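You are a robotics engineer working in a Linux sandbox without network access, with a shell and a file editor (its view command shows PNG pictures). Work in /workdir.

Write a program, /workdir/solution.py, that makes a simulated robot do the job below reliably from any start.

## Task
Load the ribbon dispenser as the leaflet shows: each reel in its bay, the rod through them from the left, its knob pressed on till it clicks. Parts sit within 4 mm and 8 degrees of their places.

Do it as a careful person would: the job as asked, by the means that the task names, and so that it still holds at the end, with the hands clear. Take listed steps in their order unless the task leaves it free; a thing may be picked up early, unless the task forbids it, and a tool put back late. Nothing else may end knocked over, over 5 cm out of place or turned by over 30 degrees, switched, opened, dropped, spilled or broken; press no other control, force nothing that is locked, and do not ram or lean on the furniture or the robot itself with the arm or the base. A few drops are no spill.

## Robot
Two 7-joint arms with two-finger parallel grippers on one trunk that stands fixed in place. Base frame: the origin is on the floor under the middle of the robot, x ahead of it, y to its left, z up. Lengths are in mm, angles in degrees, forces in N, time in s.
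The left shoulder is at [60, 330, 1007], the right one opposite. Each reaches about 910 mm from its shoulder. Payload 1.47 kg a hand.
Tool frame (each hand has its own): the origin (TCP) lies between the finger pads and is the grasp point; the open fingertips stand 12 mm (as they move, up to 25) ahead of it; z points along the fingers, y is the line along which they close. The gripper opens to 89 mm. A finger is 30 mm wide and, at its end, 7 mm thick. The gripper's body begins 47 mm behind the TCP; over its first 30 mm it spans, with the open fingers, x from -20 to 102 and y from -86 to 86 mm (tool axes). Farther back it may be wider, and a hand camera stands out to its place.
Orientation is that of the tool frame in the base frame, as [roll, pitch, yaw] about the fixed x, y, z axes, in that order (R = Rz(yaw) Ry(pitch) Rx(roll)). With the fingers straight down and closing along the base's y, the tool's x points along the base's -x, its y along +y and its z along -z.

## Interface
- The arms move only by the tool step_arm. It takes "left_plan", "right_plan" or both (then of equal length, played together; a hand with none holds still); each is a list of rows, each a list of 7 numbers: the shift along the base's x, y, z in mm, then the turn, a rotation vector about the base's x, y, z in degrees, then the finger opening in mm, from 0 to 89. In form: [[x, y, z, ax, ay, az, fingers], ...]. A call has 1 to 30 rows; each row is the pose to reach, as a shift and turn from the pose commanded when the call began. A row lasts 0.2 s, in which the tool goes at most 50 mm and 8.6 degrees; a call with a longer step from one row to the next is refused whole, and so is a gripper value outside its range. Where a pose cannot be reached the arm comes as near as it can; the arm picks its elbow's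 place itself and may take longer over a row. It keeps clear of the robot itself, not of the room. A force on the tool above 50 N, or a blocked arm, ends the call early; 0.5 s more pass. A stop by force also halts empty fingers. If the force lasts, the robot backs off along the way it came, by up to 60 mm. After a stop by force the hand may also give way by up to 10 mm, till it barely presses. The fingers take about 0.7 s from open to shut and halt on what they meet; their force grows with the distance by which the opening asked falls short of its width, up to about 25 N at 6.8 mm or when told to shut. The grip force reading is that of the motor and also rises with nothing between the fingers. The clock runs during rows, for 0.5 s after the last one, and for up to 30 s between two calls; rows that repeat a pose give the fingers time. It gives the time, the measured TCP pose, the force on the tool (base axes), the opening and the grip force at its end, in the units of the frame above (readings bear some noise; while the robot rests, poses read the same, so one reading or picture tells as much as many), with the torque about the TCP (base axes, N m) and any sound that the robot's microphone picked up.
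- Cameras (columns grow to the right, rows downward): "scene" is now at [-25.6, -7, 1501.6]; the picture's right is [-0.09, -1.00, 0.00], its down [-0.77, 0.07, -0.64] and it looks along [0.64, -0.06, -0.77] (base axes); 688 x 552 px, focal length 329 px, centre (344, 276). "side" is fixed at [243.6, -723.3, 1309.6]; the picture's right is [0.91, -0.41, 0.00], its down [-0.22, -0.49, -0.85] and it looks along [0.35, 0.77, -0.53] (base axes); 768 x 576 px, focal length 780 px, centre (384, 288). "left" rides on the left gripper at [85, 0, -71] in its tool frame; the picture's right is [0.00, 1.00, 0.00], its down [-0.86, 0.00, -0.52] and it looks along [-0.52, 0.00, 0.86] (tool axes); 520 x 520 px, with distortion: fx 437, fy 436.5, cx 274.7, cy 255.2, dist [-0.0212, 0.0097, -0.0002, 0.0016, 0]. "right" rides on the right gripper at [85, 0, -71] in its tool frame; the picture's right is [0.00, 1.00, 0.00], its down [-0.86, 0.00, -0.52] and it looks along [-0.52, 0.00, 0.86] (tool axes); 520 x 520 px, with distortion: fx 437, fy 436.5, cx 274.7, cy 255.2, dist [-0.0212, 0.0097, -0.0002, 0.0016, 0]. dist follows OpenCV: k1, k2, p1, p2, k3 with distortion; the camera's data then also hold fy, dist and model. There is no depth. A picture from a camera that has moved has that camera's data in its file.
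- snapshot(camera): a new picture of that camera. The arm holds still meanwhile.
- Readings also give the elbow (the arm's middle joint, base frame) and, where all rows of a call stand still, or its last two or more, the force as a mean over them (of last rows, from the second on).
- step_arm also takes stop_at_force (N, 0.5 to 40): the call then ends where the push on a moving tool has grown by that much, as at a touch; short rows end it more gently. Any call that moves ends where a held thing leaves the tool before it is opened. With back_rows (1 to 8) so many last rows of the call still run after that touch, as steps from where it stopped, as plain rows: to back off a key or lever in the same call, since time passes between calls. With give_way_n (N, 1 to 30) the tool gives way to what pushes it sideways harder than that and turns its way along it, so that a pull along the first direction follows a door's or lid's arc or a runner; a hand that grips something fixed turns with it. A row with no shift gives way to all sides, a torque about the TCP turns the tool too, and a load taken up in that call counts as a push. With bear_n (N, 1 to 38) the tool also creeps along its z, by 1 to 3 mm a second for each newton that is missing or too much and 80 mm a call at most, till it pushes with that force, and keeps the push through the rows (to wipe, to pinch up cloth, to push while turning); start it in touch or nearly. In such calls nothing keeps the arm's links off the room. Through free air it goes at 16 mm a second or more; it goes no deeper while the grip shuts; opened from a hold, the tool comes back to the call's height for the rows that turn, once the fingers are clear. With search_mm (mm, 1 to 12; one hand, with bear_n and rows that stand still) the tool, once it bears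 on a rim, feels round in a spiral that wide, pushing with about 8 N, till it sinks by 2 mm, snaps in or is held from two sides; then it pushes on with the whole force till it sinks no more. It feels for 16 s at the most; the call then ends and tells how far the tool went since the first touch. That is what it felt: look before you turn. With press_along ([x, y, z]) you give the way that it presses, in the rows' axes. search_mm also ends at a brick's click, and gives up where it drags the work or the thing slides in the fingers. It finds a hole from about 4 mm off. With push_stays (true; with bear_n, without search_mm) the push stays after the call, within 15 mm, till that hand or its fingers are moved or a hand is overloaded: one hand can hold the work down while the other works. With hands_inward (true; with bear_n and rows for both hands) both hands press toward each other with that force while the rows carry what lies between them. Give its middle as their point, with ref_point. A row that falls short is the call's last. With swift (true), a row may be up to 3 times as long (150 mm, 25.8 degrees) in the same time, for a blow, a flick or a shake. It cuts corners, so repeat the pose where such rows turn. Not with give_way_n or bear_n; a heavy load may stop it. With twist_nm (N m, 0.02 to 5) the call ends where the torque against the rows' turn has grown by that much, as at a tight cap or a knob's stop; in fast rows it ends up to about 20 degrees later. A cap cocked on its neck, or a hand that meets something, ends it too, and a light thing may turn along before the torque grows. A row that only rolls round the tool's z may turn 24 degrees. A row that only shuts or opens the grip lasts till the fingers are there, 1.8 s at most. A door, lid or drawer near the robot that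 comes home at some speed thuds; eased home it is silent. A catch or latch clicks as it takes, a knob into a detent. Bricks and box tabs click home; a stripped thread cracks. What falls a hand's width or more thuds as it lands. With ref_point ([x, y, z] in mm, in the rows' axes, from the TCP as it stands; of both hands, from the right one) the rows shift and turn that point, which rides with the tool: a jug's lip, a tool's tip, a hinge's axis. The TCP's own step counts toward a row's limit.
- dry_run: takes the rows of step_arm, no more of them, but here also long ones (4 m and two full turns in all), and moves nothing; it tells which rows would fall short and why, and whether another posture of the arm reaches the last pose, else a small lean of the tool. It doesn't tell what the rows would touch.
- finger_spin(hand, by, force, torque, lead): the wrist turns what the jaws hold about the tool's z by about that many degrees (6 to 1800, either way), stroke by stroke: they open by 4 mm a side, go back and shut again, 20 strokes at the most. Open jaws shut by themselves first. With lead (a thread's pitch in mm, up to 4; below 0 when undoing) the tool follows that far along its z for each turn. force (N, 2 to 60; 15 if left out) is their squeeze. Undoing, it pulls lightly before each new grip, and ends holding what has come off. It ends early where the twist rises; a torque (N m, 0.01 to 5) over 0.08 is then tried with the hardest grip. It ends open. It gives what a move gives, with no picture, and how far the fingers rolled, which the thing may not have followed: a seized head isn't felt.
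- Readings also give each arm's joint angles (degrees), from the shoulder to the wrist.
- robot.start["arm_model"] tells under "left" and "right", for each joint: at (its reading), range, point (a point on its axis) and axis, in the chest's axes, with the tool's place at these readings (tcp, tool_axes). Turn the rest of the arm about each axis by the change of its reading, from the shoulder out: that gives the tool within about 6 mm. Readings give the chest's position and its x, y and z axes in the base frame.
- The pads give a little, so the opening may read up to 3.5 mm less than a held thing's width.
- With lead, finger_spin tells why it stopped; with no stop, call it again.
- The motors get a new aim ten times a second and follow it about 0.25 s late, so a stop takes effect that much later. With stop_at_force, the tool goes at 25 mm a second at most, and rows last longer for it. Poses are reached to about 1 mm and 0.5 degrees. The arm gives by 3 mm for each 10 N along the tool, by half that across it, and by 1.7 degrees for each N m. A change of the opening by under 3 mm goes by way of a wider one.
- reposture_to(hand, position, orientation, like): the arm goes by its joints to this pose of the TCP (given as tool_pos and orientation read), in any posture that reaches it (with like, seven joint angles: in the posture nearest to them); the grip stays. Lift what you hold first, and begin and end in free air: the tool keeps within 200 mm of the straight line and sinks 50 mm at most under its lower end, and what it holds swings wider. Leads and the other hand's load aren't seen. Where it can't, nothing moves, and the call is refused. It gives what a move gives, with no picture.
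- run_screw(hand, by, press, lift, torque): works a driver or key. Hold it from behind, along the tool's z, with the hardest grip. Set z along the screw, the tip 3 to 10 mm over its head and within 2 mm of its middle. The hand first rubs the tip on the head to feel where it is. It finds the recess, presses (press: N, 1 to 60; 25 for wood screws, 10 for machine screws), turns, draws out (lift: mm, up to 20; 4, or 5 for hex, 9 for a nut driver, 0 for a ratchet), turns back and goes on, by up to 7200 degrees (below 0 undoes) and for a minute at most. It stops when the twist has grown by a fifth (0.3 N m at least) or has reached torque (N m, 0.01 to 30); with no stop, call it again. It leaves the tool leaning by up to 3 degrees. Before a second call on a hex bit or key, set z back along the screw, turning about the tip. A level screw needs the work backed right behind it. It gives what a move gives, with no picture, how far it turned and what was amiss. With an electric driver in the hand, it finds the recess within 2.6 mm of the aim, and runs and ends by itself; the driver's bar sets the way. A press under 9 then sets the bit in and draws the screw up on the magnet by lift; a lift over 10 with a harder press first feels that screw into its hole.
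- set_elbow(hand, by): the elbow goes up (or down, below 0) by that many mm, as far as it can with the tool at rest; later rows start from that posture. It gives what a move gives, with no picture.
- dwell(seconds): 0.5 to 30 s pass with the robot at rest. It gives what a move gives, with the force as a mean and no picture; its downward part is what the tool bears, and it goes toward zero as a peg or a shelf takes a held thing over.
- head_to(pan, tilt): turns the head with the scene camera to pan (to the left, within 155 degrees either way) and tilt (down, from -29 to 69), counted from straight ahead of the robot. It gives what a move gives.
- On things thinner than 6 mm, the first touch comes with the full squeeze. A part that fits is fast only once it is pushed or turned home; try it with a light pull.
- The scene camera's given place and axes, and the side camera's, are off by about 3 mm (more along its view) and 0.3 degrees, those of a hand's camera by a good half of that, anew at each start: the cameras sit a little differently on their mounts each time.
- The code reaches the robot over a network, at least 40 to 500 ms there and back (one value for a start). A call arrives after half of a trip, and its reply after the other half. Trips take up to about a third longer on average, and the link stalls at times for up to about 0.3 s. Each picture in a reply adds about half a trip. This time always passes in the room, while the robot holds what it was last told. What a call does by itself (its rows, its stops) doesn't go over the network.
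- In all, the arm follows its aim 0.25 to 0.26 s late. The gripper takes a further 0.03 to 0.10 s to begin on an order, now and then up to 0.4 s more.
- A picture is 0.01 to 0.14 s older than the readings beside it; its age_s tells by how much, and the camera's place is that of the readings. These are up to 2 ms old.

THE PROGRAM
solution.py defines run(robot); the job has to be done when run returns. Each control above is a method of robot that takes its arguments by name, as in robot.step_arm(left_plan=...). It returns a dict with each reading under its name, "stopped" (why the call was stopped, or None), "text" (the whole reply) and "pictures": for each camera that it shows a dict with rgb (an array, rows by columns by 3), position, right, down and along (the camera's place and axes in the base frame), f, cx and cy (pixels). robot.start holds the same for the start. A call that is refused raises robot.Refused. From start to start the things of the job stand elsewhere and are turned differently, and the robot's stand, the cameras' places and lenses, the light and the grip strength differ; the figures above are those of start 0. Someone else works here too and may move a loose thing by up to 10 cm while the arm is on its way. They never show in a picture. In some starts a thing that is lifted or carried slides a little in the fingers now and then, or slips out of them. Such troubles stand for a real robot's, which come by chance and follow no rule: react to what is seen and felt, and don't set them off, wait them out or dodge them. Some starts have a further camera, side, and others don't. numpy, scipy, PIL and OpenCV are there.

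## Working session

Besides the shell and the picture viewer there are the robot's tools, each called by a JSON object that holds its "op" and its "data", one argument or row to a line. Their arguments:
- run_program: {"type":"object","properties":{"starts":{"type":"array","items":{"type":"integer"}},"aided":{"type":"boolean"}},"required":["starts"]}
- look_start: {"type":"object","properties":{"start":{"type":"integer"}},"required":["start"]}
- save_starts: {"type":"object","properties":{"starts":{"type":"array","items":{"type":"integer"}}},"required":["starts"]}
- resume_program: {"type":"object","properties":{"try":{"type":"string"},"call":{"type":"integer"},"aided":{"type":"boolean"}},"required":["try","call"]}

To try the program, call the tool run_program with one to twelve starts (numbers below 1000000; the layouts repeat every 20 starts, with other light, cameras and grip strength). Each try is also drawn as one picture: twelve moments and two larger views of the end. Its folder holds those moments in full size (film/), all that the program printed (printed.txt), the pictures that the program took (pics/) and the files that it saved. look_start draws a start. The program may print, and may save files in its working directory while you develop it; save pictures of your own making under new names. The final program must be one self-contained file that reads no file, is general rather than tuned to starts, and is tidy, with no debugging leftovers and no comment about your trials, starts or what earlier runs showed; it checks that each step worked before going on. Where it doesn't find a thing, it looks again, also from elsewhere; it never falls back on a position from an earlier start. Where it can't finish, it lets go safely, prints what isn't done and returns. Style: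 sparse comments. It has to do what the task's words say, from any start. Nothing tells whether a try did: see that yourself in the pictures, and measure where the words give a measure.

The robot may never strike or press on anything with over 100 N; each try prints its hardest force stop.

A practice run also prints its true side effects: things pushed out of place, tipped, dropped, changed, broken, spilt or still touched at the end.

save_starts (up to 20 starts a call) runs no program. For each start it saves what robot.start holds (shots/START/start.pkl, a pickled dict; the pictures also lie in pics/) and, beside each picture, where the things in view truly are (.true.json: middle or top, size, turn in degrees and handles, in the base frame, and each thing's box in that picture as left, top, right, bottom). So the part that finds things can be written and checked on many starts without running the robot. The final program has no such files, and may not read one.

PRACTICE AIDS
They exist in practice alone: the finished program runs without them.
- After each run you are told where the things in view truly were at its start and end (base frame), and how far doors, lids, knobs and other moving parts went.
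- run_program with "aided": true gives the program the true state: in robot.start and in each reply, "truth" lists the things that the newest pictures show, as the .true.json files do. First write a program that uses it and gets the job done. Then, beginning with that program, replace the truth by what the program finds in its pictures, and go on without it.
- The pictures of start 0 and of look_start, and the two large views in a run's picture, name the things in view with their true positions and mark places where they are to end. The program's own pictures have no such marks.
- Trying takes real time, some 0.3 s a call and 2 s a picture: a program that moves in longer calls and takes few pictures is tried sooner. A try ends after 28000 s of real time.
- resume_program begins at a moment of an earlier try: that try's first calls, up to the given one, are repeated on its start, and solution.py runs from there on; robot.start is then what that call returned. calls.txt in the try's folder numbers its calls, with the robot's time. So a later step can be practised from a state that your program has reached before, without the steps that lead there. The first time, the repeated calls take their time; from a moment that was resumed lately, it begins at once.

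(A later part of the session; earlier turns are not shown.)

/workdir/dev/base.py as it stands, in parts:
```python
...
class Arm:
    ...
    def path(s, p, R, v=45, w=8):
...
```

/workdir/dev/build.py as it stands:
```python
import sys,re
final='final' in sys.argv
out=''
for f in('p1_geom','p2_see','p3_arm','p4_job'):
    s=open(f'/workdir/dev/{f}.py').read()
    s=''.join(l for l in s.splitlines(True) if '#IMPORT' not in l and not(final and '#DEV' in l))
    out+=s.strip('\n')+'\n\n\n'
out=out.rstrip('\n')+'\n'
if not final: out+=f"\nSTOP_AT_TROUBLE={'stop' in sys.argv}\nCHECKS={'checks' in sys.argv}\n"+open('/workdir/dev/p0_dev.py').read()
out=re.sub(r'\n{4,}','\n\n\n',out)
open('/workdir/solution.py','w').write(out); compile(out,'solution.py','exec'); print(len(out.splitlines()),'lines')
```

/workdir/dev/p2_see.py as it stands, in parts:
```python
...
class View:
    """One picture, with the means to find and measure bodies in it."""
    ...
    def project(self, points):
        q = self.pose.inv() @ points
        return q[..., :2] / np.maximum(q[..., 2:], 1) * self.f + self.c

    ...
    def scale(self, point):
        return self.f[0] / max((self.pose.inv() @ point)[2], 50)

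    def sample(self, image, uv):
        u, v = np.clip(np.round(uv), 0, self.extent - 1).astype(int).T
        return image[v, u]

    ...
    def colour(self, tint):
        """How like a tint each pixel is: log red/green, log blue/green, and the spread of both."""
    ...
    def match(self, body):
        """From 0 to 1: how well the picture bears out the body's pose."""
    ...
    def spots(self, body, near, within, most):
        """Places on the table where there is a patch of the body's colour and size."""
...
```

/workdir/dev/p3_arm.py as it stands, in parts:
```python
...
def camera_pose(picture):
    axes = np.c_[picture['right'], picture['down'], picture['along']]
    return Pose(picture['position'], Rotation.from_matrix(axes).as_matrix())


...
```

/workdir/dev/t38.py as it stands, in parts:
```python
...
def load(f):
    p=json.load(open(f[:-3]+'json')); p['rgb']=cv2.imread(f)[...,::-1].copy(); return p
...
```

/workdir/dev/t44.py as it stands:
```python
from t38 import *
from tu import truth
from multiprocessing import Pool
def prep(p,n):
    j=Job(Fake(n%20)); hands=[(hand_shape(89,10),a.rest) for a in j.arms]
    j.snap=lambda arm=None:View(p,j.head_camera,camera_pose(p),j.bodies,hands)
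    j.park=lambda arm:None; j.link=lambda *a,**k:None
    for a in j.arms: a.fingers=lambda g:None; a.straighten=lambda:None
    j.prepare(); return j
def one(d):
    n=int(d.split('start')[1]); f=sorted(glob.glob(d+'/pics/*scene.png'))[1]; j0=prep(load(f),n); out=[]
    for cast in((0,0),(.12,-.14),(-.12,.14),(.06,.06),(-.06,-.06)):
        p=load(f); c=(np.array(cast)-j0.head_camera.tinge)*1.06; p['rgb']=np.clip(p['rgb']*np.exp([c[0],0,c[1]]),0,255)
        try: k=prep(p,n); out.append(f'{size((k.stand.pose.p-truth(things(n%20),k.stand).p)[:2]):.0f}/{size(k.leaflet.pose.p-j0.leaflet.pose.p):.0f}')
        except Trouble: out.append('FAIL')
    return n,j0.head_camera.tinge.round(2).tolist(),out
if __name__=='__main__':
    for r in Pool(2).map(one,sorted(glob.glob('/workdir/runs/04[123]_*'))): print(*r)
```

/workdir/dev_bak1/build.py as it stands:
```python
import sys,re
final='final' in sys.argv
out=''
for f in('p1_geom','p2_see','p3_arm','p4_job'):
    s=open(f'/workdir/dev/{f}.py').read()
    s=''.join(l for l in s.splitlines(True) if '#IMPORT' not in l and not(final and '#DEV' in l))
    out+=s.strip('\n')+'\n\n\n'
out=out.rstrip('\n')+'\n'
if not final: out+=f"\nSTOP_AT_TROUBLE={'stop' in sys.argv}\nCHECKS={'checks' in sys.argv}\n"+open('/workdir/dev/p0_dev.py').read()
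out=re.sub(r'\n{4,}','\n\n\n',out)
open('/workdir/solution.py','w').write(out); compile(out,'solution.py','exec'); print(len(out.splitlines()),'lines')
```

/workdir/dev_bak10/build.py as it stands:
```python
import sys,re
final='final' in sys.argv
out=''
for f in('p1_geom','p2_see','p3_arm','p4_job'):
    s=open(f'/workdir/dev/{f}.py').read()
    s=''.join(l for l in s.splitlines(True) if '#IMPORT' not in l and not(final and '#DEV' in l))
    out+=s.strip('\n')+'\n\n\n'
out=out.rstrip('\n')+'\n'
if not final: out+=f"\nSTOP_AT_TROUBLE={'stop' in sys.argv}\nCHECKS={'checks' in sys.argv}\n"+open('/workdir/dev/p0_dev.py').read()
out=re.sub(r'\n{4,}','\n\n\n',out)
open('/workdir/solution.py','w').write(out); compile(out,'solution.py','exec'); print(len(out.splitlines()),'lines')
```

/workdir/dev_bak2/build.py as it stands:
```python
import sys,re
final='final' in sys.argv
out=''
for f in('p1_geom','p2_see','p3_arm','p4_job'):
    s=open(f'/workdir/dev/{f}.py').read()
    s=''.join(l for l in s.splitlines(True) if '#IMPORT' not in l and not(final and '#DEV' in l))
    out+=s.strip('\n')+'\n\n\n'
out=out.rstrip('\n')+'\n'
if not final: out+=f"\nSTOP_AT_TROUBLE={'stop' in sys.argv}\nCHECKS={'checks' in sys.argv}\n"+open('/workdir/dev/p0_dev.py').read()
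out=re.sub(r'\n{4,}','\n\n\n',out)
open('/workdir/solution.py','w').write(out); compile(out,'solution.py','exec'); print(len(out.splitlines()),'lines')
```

```bash
cd /workdir; python - <<'E'
import glob,re,numpy as np
ok=[];bad=[]
for f in sorted(glob.glob('runs/0[234]*/log.txt')):
    if int(f[5:8])<25: continue
    for l in open(f):
        m=re.match(r'search rod \[([^\]]*)\] yaw (\S+) pitch (\S+) match \[([^\]]*)\].*\(\[([^\]]*)\], ',l)
        if not m: continue
        p=np.array(m[1].split(),float); y=np.radians(float(m[2])); t=np.array(m[5].split(','),float)
        c=p+63*np.array([np.cos(y),np.sin(y),0])
        (ok if np.linalg.norm((c-t)[:2])<25 else bad).append((float(m[4]),t[2]))
ok=np.array(ok)
print('table',np.sort(ok[ok[:,1]<758,0])); print('other',np.percentile(ok[ok[:,1]>=758,0],[0,5,25,50,100])); print('bad',bad)
E
cat > dev/t46.py <<'E'
from t44 import *
for d in sorted(glob.glob('/workdir/runs/04[13]_*')):
    n=int(d.split('start')[1]); F=sorted(glob.glob(d+'/pics/*scene.png')); k=prep(load(F[1]),n)
    for f in (F[1:2] if n not in(6014,6017) else F[-9:]):
        p=load(f); v=View(p,k.head_camera,camera_pose(p),[k.leaflet,k.rod],k.overview.hands)
        like=v.colour(k.rod.tint); r=11*v.scale(k.middle); patch=cv2.GaussianBlur(like,(0,0),.6*r)-cv2.GaussianBlur(like,(0,0),1.5*r)
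        S=[s for s in v.spots(k.rod,k.middle,480,30)][:6]
        print(n,os.path.basename(f)[:3],[(int(s[0]),int(s[1]),round(float(v.sample(patch,v.project(s[None]))[0]),2)) for s in S])
E
python dev/t46.py
```

```text
table [0.42 0.45 0.47 0.47 0.48 0.48 0.48 0.48 0.48 0.49 0.5  0.5  0.5  0.51
 0.51 0.51 0.51 0.52 0.52 0.53 0.53 0.53 0.53 0.53 0.54 0.54 0.54 0.54
 0.54 0.54 0.54 0.54 0.54 0.54 0.55 0.55 0.55 0.55 0.55 0.55 0.55 0.55
 0.55 0.56 0.56 0.56 0.56 0.56 0.56 0.56 0.56 0.56 0.57 0.57 0.57 0.57
 0.57 0.57 0.57 0.57 0.57 0.57 0.57 0.57 0.57 0.57 0.57 0.57 0.57 0.57
 0.57 0.57 0.57 0.57 0.58 0.58 0.58 0.58 0.58 0.58 0.58 0.58 0.58 0.58
 0.58 0.58 0.58 0.58 0.59 0.59 0.59 0.59 0.59 0.59 0.59 0.59 0.59 0.59
 0.59 0.59 0.59 0.59 0.6  0.6  0.6  0.6  0.6  0.6  0.6  0.6  0.61 0.61
 0.61 0.61 0.61 0.61 0.62 0.62 0.62 0.62 0.62 0.62 0.62 0.62 0.62 0.62
 0.62 0.62 0.62 0.62 0.62 0.63 0.63 0.63 0.63 0.63 0.63 0.63 0.63 0.64
 0.64 0.64 0.64 0.64 0.64 0.64 0.64 0.64 0.65 0.65 0.65 0.65 0.65 0.65
 0.65 0.65 0.65 0.65 0.65 0.65 0.66 0.66 0.66 0.67 0.67 0.67 0.67 0.68
 0.68 0.68 0.68 0.68 0.68 0.69 0.69 0.69 0.69 0.7  0.7  0.7  0.7  0.71
 0.73]
other [0.51  0.648 0.735 0.76  0.79 ]
bad [(0.43, np.float64(748.0)), (0.44, np.float64(748.0)), (0.5, np.float64(748.0)), (0.42, np.float64(8.0)), (0.42, np.float64(8.0)), (0.7, np.float64(8.0)), (0.63, np.float64(8.0)), (0.61, np.float64(8.0)), (0.57, np.float64(8.0)), (0.5, np.float64(8.0)), (0.59, np.float64(8.0))]
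0 008 [(563, 199, 0.53), (412, -465, 0.42), (413, 224, 0.4), (294, -337, 0.36), (689, -82, 0.36), (689, -337, 0.35)]
6 008 [(623, 270, 0.52), (460, -318, 0.39), (463, -435, 0.38), (463, -273, 0.37), (739, -41, 0.36), (319, -304, 0.35)]
9 008 [(581, 291, 0.5), (417, -225, 0.46), (421, -272, 0.43), (420, 310, 0.41), (697, 15, 0.35), (718, -214, 0.33)]
6010 008 [(656, 216, 0.52), (789, 7, 0.36), (799, -245, 0.34), (793, 146, 0.34), (420, -325, 0.34), (385, 233, 0.32)]
6011 008 [(555, 243, 0.52), (411, -420, 0.44), (412, 264, 0.42), (408, -252, 0.38), (406, 199, 0.37), (686, -34, 0.37)]
6012 008 [(622, 200, 0.52), (465, -467, 0.41), (464, 227, 0.38), (466, -235, 0.36), (746, -95, 0.36), (466, -186, 0.35)]
6013 008 [(615, 265, 0.52), (461, -235, 0.4), (458, 195, 0.4), (461, -282, 0.4), (270, 189, 0.39), (461, -185, 0.38)]
6014 298 [(631, 271, 0.51), (426, -250, 0.41), (459, -212, 0.39), (459, -476, 0.38), (455, -262, 0.38), (462, 79, 0.36)]
6014 336 [(631, 271, 0.52), (426, -250, 0.41), (459, -476, 0.39), (459, -212, 0.38), (462, 76, 0.37), (459, -266, 0.37)]
6014 338 [(631, 271, 0.51), (426, -250, 0.41), (459, -476, 0.39), (459, -212, 0.38), (462, 76, 0.37), (462, 271, 0.37)]
6014 365 [(612, 191, 0.53), (426, -250, 0.41), (459, -476, 0.4), (459, -209, 0.4), (459, -266, 0.37), (462, 271, 0.36)]
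6014 391 [(563, 290, 0.54), (426, -250, 0.41), (459, -209, 0.4), (459, -476, 0.39), (459, -266, 0.36), (462, 271, 0.36)]
6014 460 [(631, 50, 0.56), (426, -250, 0.41), (459, -209, 0.4), (459, -476, 0.38), (459, -266, 0.37), (462, 271, 0.37)]
6014 492 [(631, 50, 0.57), (426, -250, 0.41), (459, -212, 0.4), (459, -476, 0.38), (459, -266, 0.37), (462, 271, 0.37)]
6014 524 [(631, 50, 0.56), (426, -250, 0.41), (459, -209, 0.4), (459, -476, 0.38), (455, -262, 0.37), (462, 271, 0.37)]
6014 560 [(631, 50, 0.57), (423, -247, 0.41), (459, -212, 0.4), (459, -476, 0.38), (459, -266, 0.37), (462, 271, 0.36)]
6015 008 [(555, 258, 0.51), (412, -258, 0.5), (412, -424, 0.41), (416, 266, 0.39), (289, -305, 0.38), (322, -338, 0.36)]
6016 008 [(671, 319, 0.51), (299, 190, 0.38), (787, -150, 0.36), (777, 105, 0.36), (308, -232, 0.35), (514, 320, 0.33)]
6017 109 [(553, 260, 0.52), (417, -422, 0.43), (420, 269, 0.4), (409, 158, 0.36), (409, 199, 0.36), (702, -35, 0.36)]
6017 147 [(553, 260, 0.52), (417, -422, 0.44), (420, 269, 0.41), (409, 158, 0.36), (409, 199, 0.36), (702, -35, 0.36)]
6017 188 [(553, 260, 0.51), (417, -422, 0.43), (420, 269, 0.41), (409, 158, 0.36), (702, -35, 0.36), (409, 199, 0.36)]
6017 190 [(553, 260, 0.51), (417, -422, 0.43), (420, 269, 0.4), (409, 158, 0.36), (702, -35, 0.36), (409, 199, 0.36)]
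6017 218 [(584, 168, 0.54), (417, -422, 0.43), (420, 269, 0.41), (409, 158, 0.36), (409, 199, 0.36), (702, -35, 0.36)]
6017 237 [(584, 168, 0.54), (417, -422, 0.43), (420, 269, 0.41), (698, -32, 0.36), (409, 158, 0.36), (409, 199, 0.36)]
6017 267 [(698, 212, 0.55), (417, -422, 0.43), (420, 269, 0.41), (409, 158, 0.36), (702, -35, 0.36), (702, -289, 0.36)]
6017 335 [(606, 2, 0.57), (417, -422, 0.44), (420, 269, 0.4), (409, 158, 0.36), (409, 199, 0.36), (698, -32, 0.36)]
6017 368 [(606, 2, 0.57), (417, -422, 0.43), (420, 269, 0.41), (409, 158, 0.36), (409, 199, 0.36), (698, -32, 0.36)]
6018 008 [(614, 251, 0.51), (799, -249, 0.41), (295, 179, 0.37), (787, 9, 0.37), (456, 219, 0.36), (289, -230, 0.36)]
6019 008 [(742, 268, 0.53), (550, 353, 0.36), (834, 62, 0.35), (547, -227, 0.35), (383, -243, 0.34), (547, -345, 0.33)]
```

```bash
cd /workdir; python dev/build.py final; awk 'length>120{print FILENAME": "FNR": "length}' solution.py; grep -n "DEV\|dev_\|truth" solution.py; diff dev_bak10/final_v5.py solution.py; mkdir -p dev_bak11; cp dev/p*.py dev_bak11/; cp solution.py dev_bak11/final_v6.py; md5sum solution.py
```

```text
1659 lines
13c13
< TABLE, CELL = 740.0, 4
---
> TABLE, TABLE_TINT, CELL = 740.0, (-0.12, -0.105), 4
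348,349c348,349
<         self.chroma, self.bright = log[..., ::2] - log[..., 1:2] - camera.tinge, log.mean(2)
<         self.colours = {}
---
>         self.raw, self.bright = log[..., ::2] - log[..., 1:2], log.mean(2)
>         self.untinge(camera.tinge)
354a355,357
>     def untinge(self, tinge):
>         self.chroma, self.colours = self.raw - np.clip(tinge, -0.18, 0.18), {}
> 
421,422c424,425
<     def table(self, near):
<         """The pixels that have the colour of the table top round a point."""
---
>     def table_tint(self, near):
>         """The colour of the table top round a point, as this camera renders it."""
424,425c427,428
<         chroma = self.sample(self.chroma, self.project(cells[self.shows(cells)]))
<         if len(chroma) < 50:
---
>         raw = self.sample(self.raw, self.project(cells[self.shows(cells)]))
>         if len(raw) < 50:
427,428c430,433
<         greenest = chroma[chroma[:, 0] <= np.percentile(chroma[:, 0], 40)]
<         return size((self.chroma - np.median(greenest, 0)) / (0.08, 0.12)) < 1
---
>         return np.median(raw[raw[:, 0] <= np.percentile(raw[:, 0], 40)], 0)
> 
>     def table(self, near):
>         return size((self.raw - self.table_tint(near)) / (0.08, 0.12)) < 1
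514c519
<         step = 4.0 if body.level else 2.5
---
>         step, span = (4.0, body.radius) if body.level else (2.5, 0.7 * body.radius)
518c523
<             guesses += self.guesses(body, maps, spot, body.lies(), 0.7 * body.radius, step)
---
>             guesses += self.guesses(body, maps, spot, body.lies(), span, step)
593,595c598,599
<     camera = views[0].camera
<     chroma = np.vstack([view.probe(view.chroma, body, body.shape.skin) for view in views])
<     camera.tinge = np.clip(camera.tinge + np.median(chroma, 0) - body.tint[:2], -0.12, 0.12)
---
>     raw = np.vstack([view.probe(view.raw, body, body.shape.skin) for view in views])
>     views[0].camera.tinge = np.median(raw, 0) - body.tint[:2]
929c933,936
<                 return self.snap(arm)
---
>                 view = self.snap(arm)
>                 if arm.camera.rough:
>                     view.untinge(view.table_tint(target) - TABLE_TINT)
>                 return view
33166a13b8098963870c487584d7abbc  solution.py
```

{"op": "run_program", "data": {
  "starts": [7000,7001,7002,7003,7004,7005,7006,7007,7008,7009]
}}

```text
start 7000: the program ran to its end; ended at 527 s after 277 calls; force stops 0; side effects: none; picture: runs/044_start7000/film.png
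truly, at the start (base frame, mm): ribbon dispenser stand middle [578.0, -90.0, 774.0], turned -67.0 degrees; satin ribbon reel middle [588.0, -284.0, 777.0], turned -146.0 degrees; satin ribbon reel middle [531.0, -323.0, 777.0], turned -146.0 degrees; satin ribbon reel middle [635.0, -252.0, 777.0], turned -146.0 degrees; dispenser rod middle [549.0, 133.0, 766.0], turned -70.0 degrees; rod knob middle [592.0, 78.0, 764.0], turned 75.0 degrees; rod rest middle [575.0, 123.0, 753.0], turned -103.0 degrees; spool cradle middle [578.0, -291.0, 752.0], turned 34.0 degrees; letter peg middle [420.0, 380.0, 767.0], turned -90.0 degrees; letter peg middle [475.0, 380.0, 767.0], turned -90.0 degrees; letter rack middle [475.0, 380.0, 750.0], turned -90.0 degrees; letter peg middle [530.0, 380.0, 767.0], turned -90.0 degrees
truly, at the end (base frame, mm): ribbon dispenser stand middle [555.0, -90.0, 774.0], turned -90.0 degrees; satin ribbon reel middle [555.0, -57.0, 789.0], turned 0.0 degrees; satin ribbon reel middle [555.0, -87.0, 789.0], turned 0.0 degrees; satin ribbon reel middle [555.0, -122.0, 789.0], turned 0.0 degrees; dispenser rod middle [555.0, -87.0, 791.0], turned 0.0 degrees; rod knob middle [555.0, -159.0, 791.0], turned 178.0 degrees; letter peg middle [420.0, 380.0, 767.0], turned -90.0 degrees; letter peg middle [475.0, 380.0, 767.0], turned -90.0 degrees; letter rack middle [475.0, 380.0, 750.0], turned -90.0 degrees; letter peg middle [530.0, 380.0, 767.0], turned -90.0 degrees; peg holder middle [475.0, 565.0, 758.0], turned -90.0 degrees; stamp handle middle [575.0, 565.0, 790.0], turned -90.0 degrees; handle rest middle [575.0, 565.0, 749.0], turned -90.0 degrees; spool cradle middle [578.0, -291.0, 752.0], turned 34.0 degrees; letter peg middle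 [420.0, 750.0, 767.0], turned -90.0 degrees; letter peg middle [475.0, 750.0, 767.0], turned -90.0 degrees
The dispenser is loaded.

start 7001: the program ran to its end; ended at 620 s after 293 calls; force stops 0; side effects: none; picture: runs/044_start7001/film.png
truly, at the start (base frame, mm): ribbon dispenser stand middle [538.0, 12.0, 774.0], turned 77.0 degrees; satin ribbon reel middle [536.0, -290.0, 777.0], turned -169.0 degrees; satin ribbon reel middle [468.0, -303.0, 777.0], turned -169.0 degrees; satin ribbon reel middle [591.0, -279.0, 777.0], turned -169.0 degrees; dispenser rod middle [476.0, 249.0, 766.0], turned -60.0 degrees; rod knob middle [528.0, 202.0, 764.0], turned 85.0 degrees; rod rest middle [504.0, 244.0, 753.0], turned -93.0 degrees; spool cradle middle [524.0, -292.0, 752.0], turned 11.0 degrees; letter peg middle [425.0, 480.0, 767.0], turned -90.0 degrees; letter peg middle [370.0, 480.0, 767.0], turned -90.0 degrees; letter peg middle [480.0, 480.0, 767.0], turned -90.0 degrees; letter rack middle [425.0, 480.0, 750.0], turned -90.0 degrees
truly, at the end (base frame, mm): ribbon dispenser stand middle [527.0, 13.0, 774.0], turned -90.0 degrees; satin ribbon reel middle [527.0, 48.0, 789.0], turned -179.0 degrees; satin ribbon reel middle [527.0, 17.0, 789.0], turned -179.0 degrees; satin ribbon reel middle [526.0, -17.0, 789.0], turned -180.0 degrees; dispenser rod middle [526.0, 18.0, 791.0], turned -180.0 degrees; rod knob middle [526.0, -54.0, 791.0], turned 179.0 degrees; letter peg middle [370.0, 480.0, 767.0], turned -90.0 degrees; letter peg middle [425.0, 480.0, 767.0], turned -90.0 degrees; letter rack middle [425.0, 480.0, 750.0], turned -90.0 degrees; letter peg middle [480.0, 480.0, 767.0], turned -90.0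 degrees; spool cradle middle [524.0, -292.0, 752.0], turned 11.0 degrees; peg holder middle [425.0, 665.0, 758.0], turned -90.0 degrees; rod rest middle [504.0, 244.0, 753.0], turned -93.0 degrees; stamp handle middle [525.0, 665.0, 790.0], turned -90.0 degrees; handle rest middle [525.0, 665.0, 749.0], turned -90.0 degrees
The dispenser is loaded.

start 7002: the program ran to its end; ended at 581 s after 327 calls; force stops 0; side effects: none; picture: runs/044_start7002/film.png
truly, at the start (base frame, mm): ribbon dispenser stand middle [617.0, 5.0, 774.0], turned -74.0 degrees; satin ribbon reel middle [596.0, -266.0, 777.0], turned 157.0 degrees; satin ribbon reel middle [533.0, -239.0, 777.0], turned 157.0 degrees; satin ribbon reel middle [648.0, -289.0, 777.0], turned 157.0 degrees; dispenser rod middle [555.0, 210.0, 766.0], turned -67.0 degrees; rod knob middle [600.0, 156.0, 764.0], turned 78.0 degrees; rod rest middle [582.0, 201.0, 753.0], turned -100.0 degrees; letter peg middle [420.0, 480.0, 767.0], turned -90.0 degrees; letter peg middle [475.0, 480.0, 767.0], turned -90.0 degrees; letter peg middle [530.0, 480.0, 767.0], turned -90.0 degrees; letter rack middle [475.0, 480.0, 750.0], turned -90.0 degrees
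truly, at the end (base frame, mm): ribbon dispenser stand middle [617.0, 5.0, 774.0], turned -74.0 degrees; satin ribbon reel middle [607.0, 37.0, 789.0], turned -164.0 degrees; satin ribbon reel middle [616.0, 8.0, 789.0], turned -165.0 degrees; satin ribbon reel middle [625.0, -25.0, 789.0], turned -164.0 degrees; dispenser rod middle [616.0, 8.0, 791.0], turned -164.0 degrees; rod knob middle [635.0, -61.0, 791.0], turned 16.0 degrees; letter peg middle [420.0, 480.0, 767.0], turned -90.0 degrees; letter peg middle [475.0, 480.0, 767.0], turned -90.0 degrees; letter rack middle [475.0, 480.0, 750.0], turned -90.0 degrees; letter peg middle [530.0, 480.0, 767.0], turned -90.0 degrees; peg holder middle [475.0, 665.0, 758.0], turned -90.0 degrees; spool cradle middle [585.0, -261.0, 752.0], turned -23.0 degrees; stamp handle middle [575.0, 665.0, 790.0], turned -90.0 degrees; handle rest middle [575.0, 665.0, 749.0], turned -90.0 degrees; rod rest middle [581.0, 201.0, 753.0], turned -100.0 degrees
The dispenser is loaded.

start 7003: the program ran to its end; ended at 847 s after 370 calls; force stops 0; side effects: none; picture: runs/044_start7003/film.png
truly, at the start (base frame, mm): ribbon dispenser stand middle [702.0, 37.0, 774.0], turned 73.0 degrees; satin ribbon reel middle [679.0, -148.0, 777.0], turned -180.0 degrees; satin ribbon reel middle [610.0, -148.0, 777.0], turned -180.0 degrees; satin ribbon reel middle [736.0, -148.0, 777.0], turned -180.0 degrees; dispenser rod middle [667.0, 273.0, 766.0], turned -35.0 degrees; rod knob middle [734.0, 252.0, 764.0], turned 110.0 degrees; letter peg middle [520.0, 530.0, 767.0], turned -90.0 degrees; rod rest middle [694.0, 281.0, 753.0], turned -68.0 degrees; letter peg middle [575.0, 530.0, 767.0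], turned -90.0 degrees
truly, at the end (base frame, mm): ribbon dispenser stand middle [630.0, -1.0, 774.0], turned -90.0 degrees; satin ribbon reel middle [630.0, 33.0, 789.0], turned 0.0 degrees; satin ribbon reel middle [630.0, 3.0, 789.0], turned 0.0 degrees; satin ribbon reel middle [630.0, -32.0, 789.0], turned 0.0 degrees; dispenser rod middle [630.0, 3.0, 791.0], turned 180.0 degrees; rod knob middle [630.0, -69.0, 791.0], turned 180.0 degrees; letter peg middle [520.0, 530.0, 767.0], turned -90.0 degrees; letter peg middle [575.0, 530.0, 767.0], turned -90.0 degrees; letter rack middle [575.0, 530.0, 750.0], turned -90.0 degrees; letter peg middle [630.0, 530.0, 767.0], turned -90.0 degrees
While setting the stand: the stand is not where it was.
While threading the rod: the rod slipped out of the fingers.
The dispenser is loaded.

start 7004: the program ran to its end; ended at 635 s after 326 calls; force stops 0; side effects: none; picture: runs/044_start7004/film.png
truly, at the start (base frame, mm): ribbon dispenser stand middle [637.0, -80.0, 774.0], turned -31.0 degrees; satin ribbon reel middle [632.0, -266.0, 777.0], turned 176.0 degrees; satin ribbon reel middle [563.0, -261.0, 777.0], turned 176.0 degrees; satin ribbon reel middle [689.0, -269.0, 777.0], turned 176.0 degrees; dispenser rod middle [622.0, 261.0, 766.0], turned -67.0 degrees; rod knob middle [668.0, 208.0, 764.0], turned 77.0 degrees; spool cradle middle [620.0, -265.0, 752.0], turned -4.0 degrees; peg holder middle [525.0, 665.0, 758.0], turned -90.0 degrees; stamp handle middle [625.0, 665.0, 790.0], turned -90.0 degrees; letter peg middle [470.0, 480.0, 767.0], turned -90.0 degrees; letter peg middle [470.0, 850.0, 767.0], turned -90.0 degrees; letter peg middle [525.0, 480.0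, 767.0], turned -90.0 degrees; letter peg middle [525.0, 850.0, 767.0], turned -90.0 degrees; handle rest middle [625.0, 665.0, 749.0], turned -90.0 degrees; letter peg middle [580.0, 480.0, 767.0], turned -90.0 degrees; letter rack middle [525.0, 480.0, 750.0], turned -90.0 degrees
truly, at the end (base frame, mm): ribbon dispenser stand middle [618.0, -4.0, 774.0], turned -90.0 degrees; satin ribbon reel middle [618.0, 30.0, 789.0], turned 179.0 degrees; satin ribbon reel middle [618.0, 0.0, 789.0], turned 180.0 degrees; satin ribbon reel middle [617.0, -34.0, 789.0], turned 179.0 degrees; dispenser rod middle [617.0, 0.0, 791.0], turned 180.0 degrees; rod knob middle [617.0, -72.0, 791.0], turned 0.0 degrees; letter peg middle [470.0, 480.0, 767.0], turned -90.0 degrees; letter peg middle [525.0, 480.0, 767.0], turned -90.0 degrees; letter rack middle [525.0, 480.0, 750.0], turned -90.0 degrees; letter peg middle [580.0, 480.0, 767.0], turned -90.0 degrees; peg holder middle [525.0, 665.0, 758.0], turned -90.0 degrees; spool cradle middle [620.0, -265.0, 752.0], turned -4.0 degrees; stamp handle middle [625.0, 665.0, 790.0], turned -90.0 degrees
The dispenser is loaded.

start 7005: the program ran to its end; ended at 718 s after 333 calls; force stops 0; side effects: none; picture: runs/044_start7005/film.png
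truly, at the start (base frame, mm): ribbon dispenser stand middle [628.0, -166.0, 774.0], turned -122.0 degrees; satin ribbon reel middle [652.0, -305.0, 777.0], turned -180.0 degrees; satin ribbon reel middle [583.0, -305.0, 777.0], turned -180.0 degrees; satin ribbon reel middle [709.0, -305.0, 777.0], turned -180.0 degrees; dispenser rod middle [593.0, 96.0, 766.0], turned -46.0 degrees; rod knob middle [655.0, 63.0, 764.0], turned 99.0 degrees; rod rest middle [621.0, 98.0, 753.0], turned -78.0 degrees; spool cradle middle [640.0, -305.0, 752.0], turned 0.0 degrees
truly, at the end (base frame, mm): ribbon dispenser stand middle [583.0, -92.0, 774.0], turned -90.0 degrees; satin ribbon reel middle [583.0, -57.0, 789.0], turned -179.0 degrees; satin ribbon reel middle [583.0, -88.0, 789.0], turned -180.0 degrees; satin ribbon reel middle [583.0, -122.0, 789.0], turned 0.0 degrees; dispenser rod middle [583.0, -88.0, 791.0], turned 180.0 degrees; rod knob middle [582.0, -159.0, 791.0], turned 0.0 degrees; letter peg middle [470.0, 430.0, 767.0], turned -90.0 degrees; letter peg middle [525.0, 430.0, 767.0], turned -90.0 degrees; letter rack middle [525.0, 430.0, 750.0], turned -90.0 degrees; letter peg middle [580.0, 430.0, 767.0], turned -90.0 degrees; peg holder middle [525.0, 615.0, 758.0], turned -90.0 degrees; stamp handle middle [625.0, 615.0, 790.0], turned -90.0 degrees; spool cradle middle [640.0, -305.0, 752.0], turned 0.0 degrees; handle rest middle [625.0, 615.0, 749.0], turned -90.0 degrees
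While setting the stand: the views of the stand disagree.
While loading the purple reel: the purple reel slipped out of the fingers.
The dispenser is loaded.

start 7006: the program ran to its end; ended at 653 s after 325 calls; force stops 0; side effects: none; picture: runs/044_start7006/film.png
truly, at the start (base frame, mm): ribbon dispenser stand middle [639.0, -53.0, 774.0], turned 54.0 degrees; satin ribbon reel middle [636.0, -210.0, 777.0], turned -169.0 degrees; satin ribbon reel middle [569.0, -224.0, 777.0], turned -169.0 degrees; satin ribbon reel middle [692.0, -199.0, 777.0], turned -169.0 degrees; dispenser rod middle [601.0, 211.0, 766.0], turned -73.0 degrees; rod knob middle [641.0, 153.0, 764.0], turned 72.0 degrees; letter peg middle [470.0, 430.0, 767.0], turned -90.0 degrees; rod rest middle [627.0, 200.0, 753.0], turned -106.0 degrees; letter peg middle [525.0, 430.0, 767.0], turned -90.0 degrees; letter rack middle [525.0, 430.0, 750.0], turned -90.0 degrees; letter peg middle [580.0, 430.0, 767.0], turned -90.0 degrees
truly, at the end (base frame, mm): ribbon dispenser stand middle [607.0, -22.0, 774.0], turned -90.0 degrees; satin ribbon reel middle [607.0, 13.0, 789.0], turned 0.0 degrees; satin ribbon reel middle [607.0, -18.0, 789.0], turned 0.0 degrees; satin ribbon reel middle [607.0, -52.0, 789.0], turned 0.0 degrees; dispenser rod middle [607.0, -17.0, 791.0], turned 0.0 degrees; rod knob middle [607.0, -89.0, 791.0], turned 180.0 degrees; letter peg middle [470.0, 430.0, 767.0], turned -90.0 degrees; letter peg middle [525.0, 430.0, 767.0], turned -90.0 degrees; letter rack middle [525.0, 430.0, 750.0], turned -90.0 degrees; letter peg middle [580.0, 430.0, 767.0], turned -90.0 degrees; peg holder middle [525.0, 615.0, 758.0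], turned -90.0 degrees; stamp handle middle [625.0, 615.0, 790.0], turned -90.0 degrees; handle rest middle [625.0, 615.0, 749.0], turned -90.0 degrees; spool cradle middle [625.0, -213.0, 752.0], turned 11.0 degrees
The dispenser is loaded.

start 7007: the program ran to its end; ended at 600 s after 273 calls; force stops 0; side effects: none; picture: runs/044_start7007/film.png
truly, at the start (base frame, mm): ribbon dispenser stand middle [550.0, -21.0, 774.0], turned -172.0 degrees; satin ribbon reel middle [550.0, -319.0, 777.0], turned -179.0 degrees; satin ribbon reel middle [481.0, -321.0, 777.0], turned -179.0 degrees; satin ribbon reel middle [607.0, -318.0, 777.0], turned -179.0 degrees; dispenser rod middle [488.0, 196.0, 766.0], turned -73.0 degrees; rod knob middle [528.0, 138.0, 764.0], turned 71.0 degrees; rod rest middle [514.0, 184.0, 753.0], turned -106.0 degrees; spool cradle middle [538.0, -320.0, 752.0], turned 1.0 degrees; leaflet middle [744.0, -95.0, 873.0], turned -90.0 degrees; letter peg middle [370.0, 430.0, 767.0], turned -90.0 degrees; letter peg middle [425.0, 430.0, 767.0], turned -90.0 degrees
truly, at the end (base frame, mm): ribbon dispenser stand middle [539.0, -54.0, 774.0], turned -90.0 degrees; satin ribbon reel middle [539.0, -21.0, 789.0], turned 0.0 degrees; satin ribbon reel middle [539.0, -51.0, 789.0], turned 0.0 degrees; satin ribbon reel middle [539.0, -86.0, 789.0], turned 0.0 degrees; dispenser rod middle [539.0, -51.0, 791.0], turned 0.0 degrees; rod knob middle [539.0, -123.0, 791.0], turned 1.0 degrees; letter peg middle [370.0, 430.0, 767.0], turned -90.0 degrees; letter peg middle [425.0, 430.0, 767.0], turned -90.0 degrees; letter rack middle [425.0, 430.0, 750.0], turned -90.0 degrees; letter peg middle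 [480.0, 430.0, 767.0], turned -90.0 degrees; peg holder middle [425.0, 615.0, 758.0], turned -90.0 degrees; stamp handle middle [525.0, 615.0, 790.0], turned -90.0 degrees; spool cradle middle [538.0, -320.0, 752.0], turned 1.0 degrees; handle rest middle [525.0, 615.0, 749.0], turned -90.0 degrees; rod rest middle [515.0, 184.0, 753.0], turned -106.0 degrees
The dispenser is loaded.

start 7008: the program ran to its end; ended at 571 s after 315 calls; force stops 0; side effects: none; picture: runs/044_start7008/film.png
truly, at the start (base frame, mm): ribbon dispenser stand middle [612.0, -65.0, 774.0], turned 166.0 degrees; satin ribbon reel middle [697.0, -242.0, 777.0], turned 174.0 degrees; satin ribbon reel middle [628.0, -235.0, 777.0], turned 174.0 degrees; satin ribbon reel middle [753.0, -248.0, 777.0], turned 174.0 degrees; dispenser rod middle [602.0, 211.0, 766.0], turned -70.0 degrees; rod knob middle [645.0, 156.0, 764.0], turned 75.0 degrees; rod rest middle [628.0, 202.0, 753.0], turned -102.0 degrees
truly, at the end (base frame, mm): ribbon dispenser stand middle [610.0, -15.0, 774.0], turned -90.0 degrees; satin ribbon reel middle [610.0, 19.0, 789.0], turned 180.0 degrees; satin ribbon reel middle [610.0, -12.0, 789.0], turned 180.0 degrees; satin ribbon reel middle [610.0, -46.0, 789.0], turned 180.0 degrees; dispenser rod middle [610.0, -12.0, 791.0], turned -180.0 degrees; rod knob middle [610.0, -83.0, 791.0], turned 0.0 degrees; letter peg middle [470.0, 480.0, 767.0], turned -90.0 degrees; letter peg middle [525.0, 480.0, 767.0], turned -90.0 degrees; letter rack middle [525.0, 480.0, 750.0], turned -90.0 degrees; letter peg middle [580.0, 480.0, 767.0], turned -90.0 degrees; peg holder middle [525.0, 665.0, 758.0], turned -90.0 degrees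; stamp handle middle [625.0, 665.0, 790.0], turned -90.0 degrees
The dispenser is loaded.

start 7009: the program ran to its end; ended at 606 s after 328 calls; force stops 0; side effects: none; picture: runs/044_start7009/film.png
truly, at the start (base frame, mm): ribbon dispenser stand middle [596.0, -70.0, 774.0], turned -5.0 degrees; satin ribbon reel middle [600.0, -243.0, 777.0], turned -176.0 degrees; satin ribbon reel middle [531.0, -248.0, 777.0], turned -176.0 degrees; satin ribbon reel middle [657.0, -239.0, 777.0], turned -176.0 degrees; dispenser rod middle [577.0, 221.0, 766.0], turned -55.0 degrees; rod knob middle [633.0, 178.0, 764.0], turned 89.0 degrees; rod rest middle [606.0, 218.0, 753.0], turned -88.0 degrees; spool cradle middle [588.0, -244.0, 752.0], turned 4.0 degrees; leaflet middle [794.0, -45.0, 873.0], turned -90.0 degrees; letter peg middle [475.0, 480.0, 767.0], turned -90.0 degrees; letter peg middle [420.0, 480.0, 767.0], turned -90.0 degrees; letter peg middle [530.0, 480.0, 767.0], turned -90.0 degrees; letter rack middle [475.0, 480.0, 750.0], turned -90.0 degrees
truly, at the end (base frame, mm): ribbon dispenser stand middle [582.0, -54.0, 774.0], turned -90.0 degrees; satin ribbon reel middle [582.0, -21.0, 789.0], turned 0.0 degrees; satin ribbon reel middle [582.0, -51.0, 789.0], turned 0.0 degrees; satin ribbon reel middle [581.0, -86.0, 789.0], turned 0.0 degrees; dispenser rod middle [582.0, -51.0, 791.0], turned 0.0 degrees; rod knob middle [581.0, -123.0, 791.0], turned 0.0 degrees; letter peg middle [420.0, 480.0, 767.0], turned -90.0 degrees; letter peg middle [475.0, 480.0, 767.0], turned -90.0 degrees; letter rack middle [475.0, 480.0, 750.0], turned -90.0 degrees; letter peg middle [530.0, 480.0, 767.0], turned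 -90.0 degrees; peg holder middle [475.0, 665.0, 758.0], turned -90.0 degrees; stamp handle middle [575.0, 665.0, 790.0], turned -90.0 degrees; spool cradle middle [588.0, -244.0, 752.0], turned 4.0 degrees; handle rest middle [575.0, 665.0, 749.0], turned -90.0 degrees; rod rest middle [606.0, 218.0, 753.0], turned -88.0 degrees
The dispenser is loaded.
```

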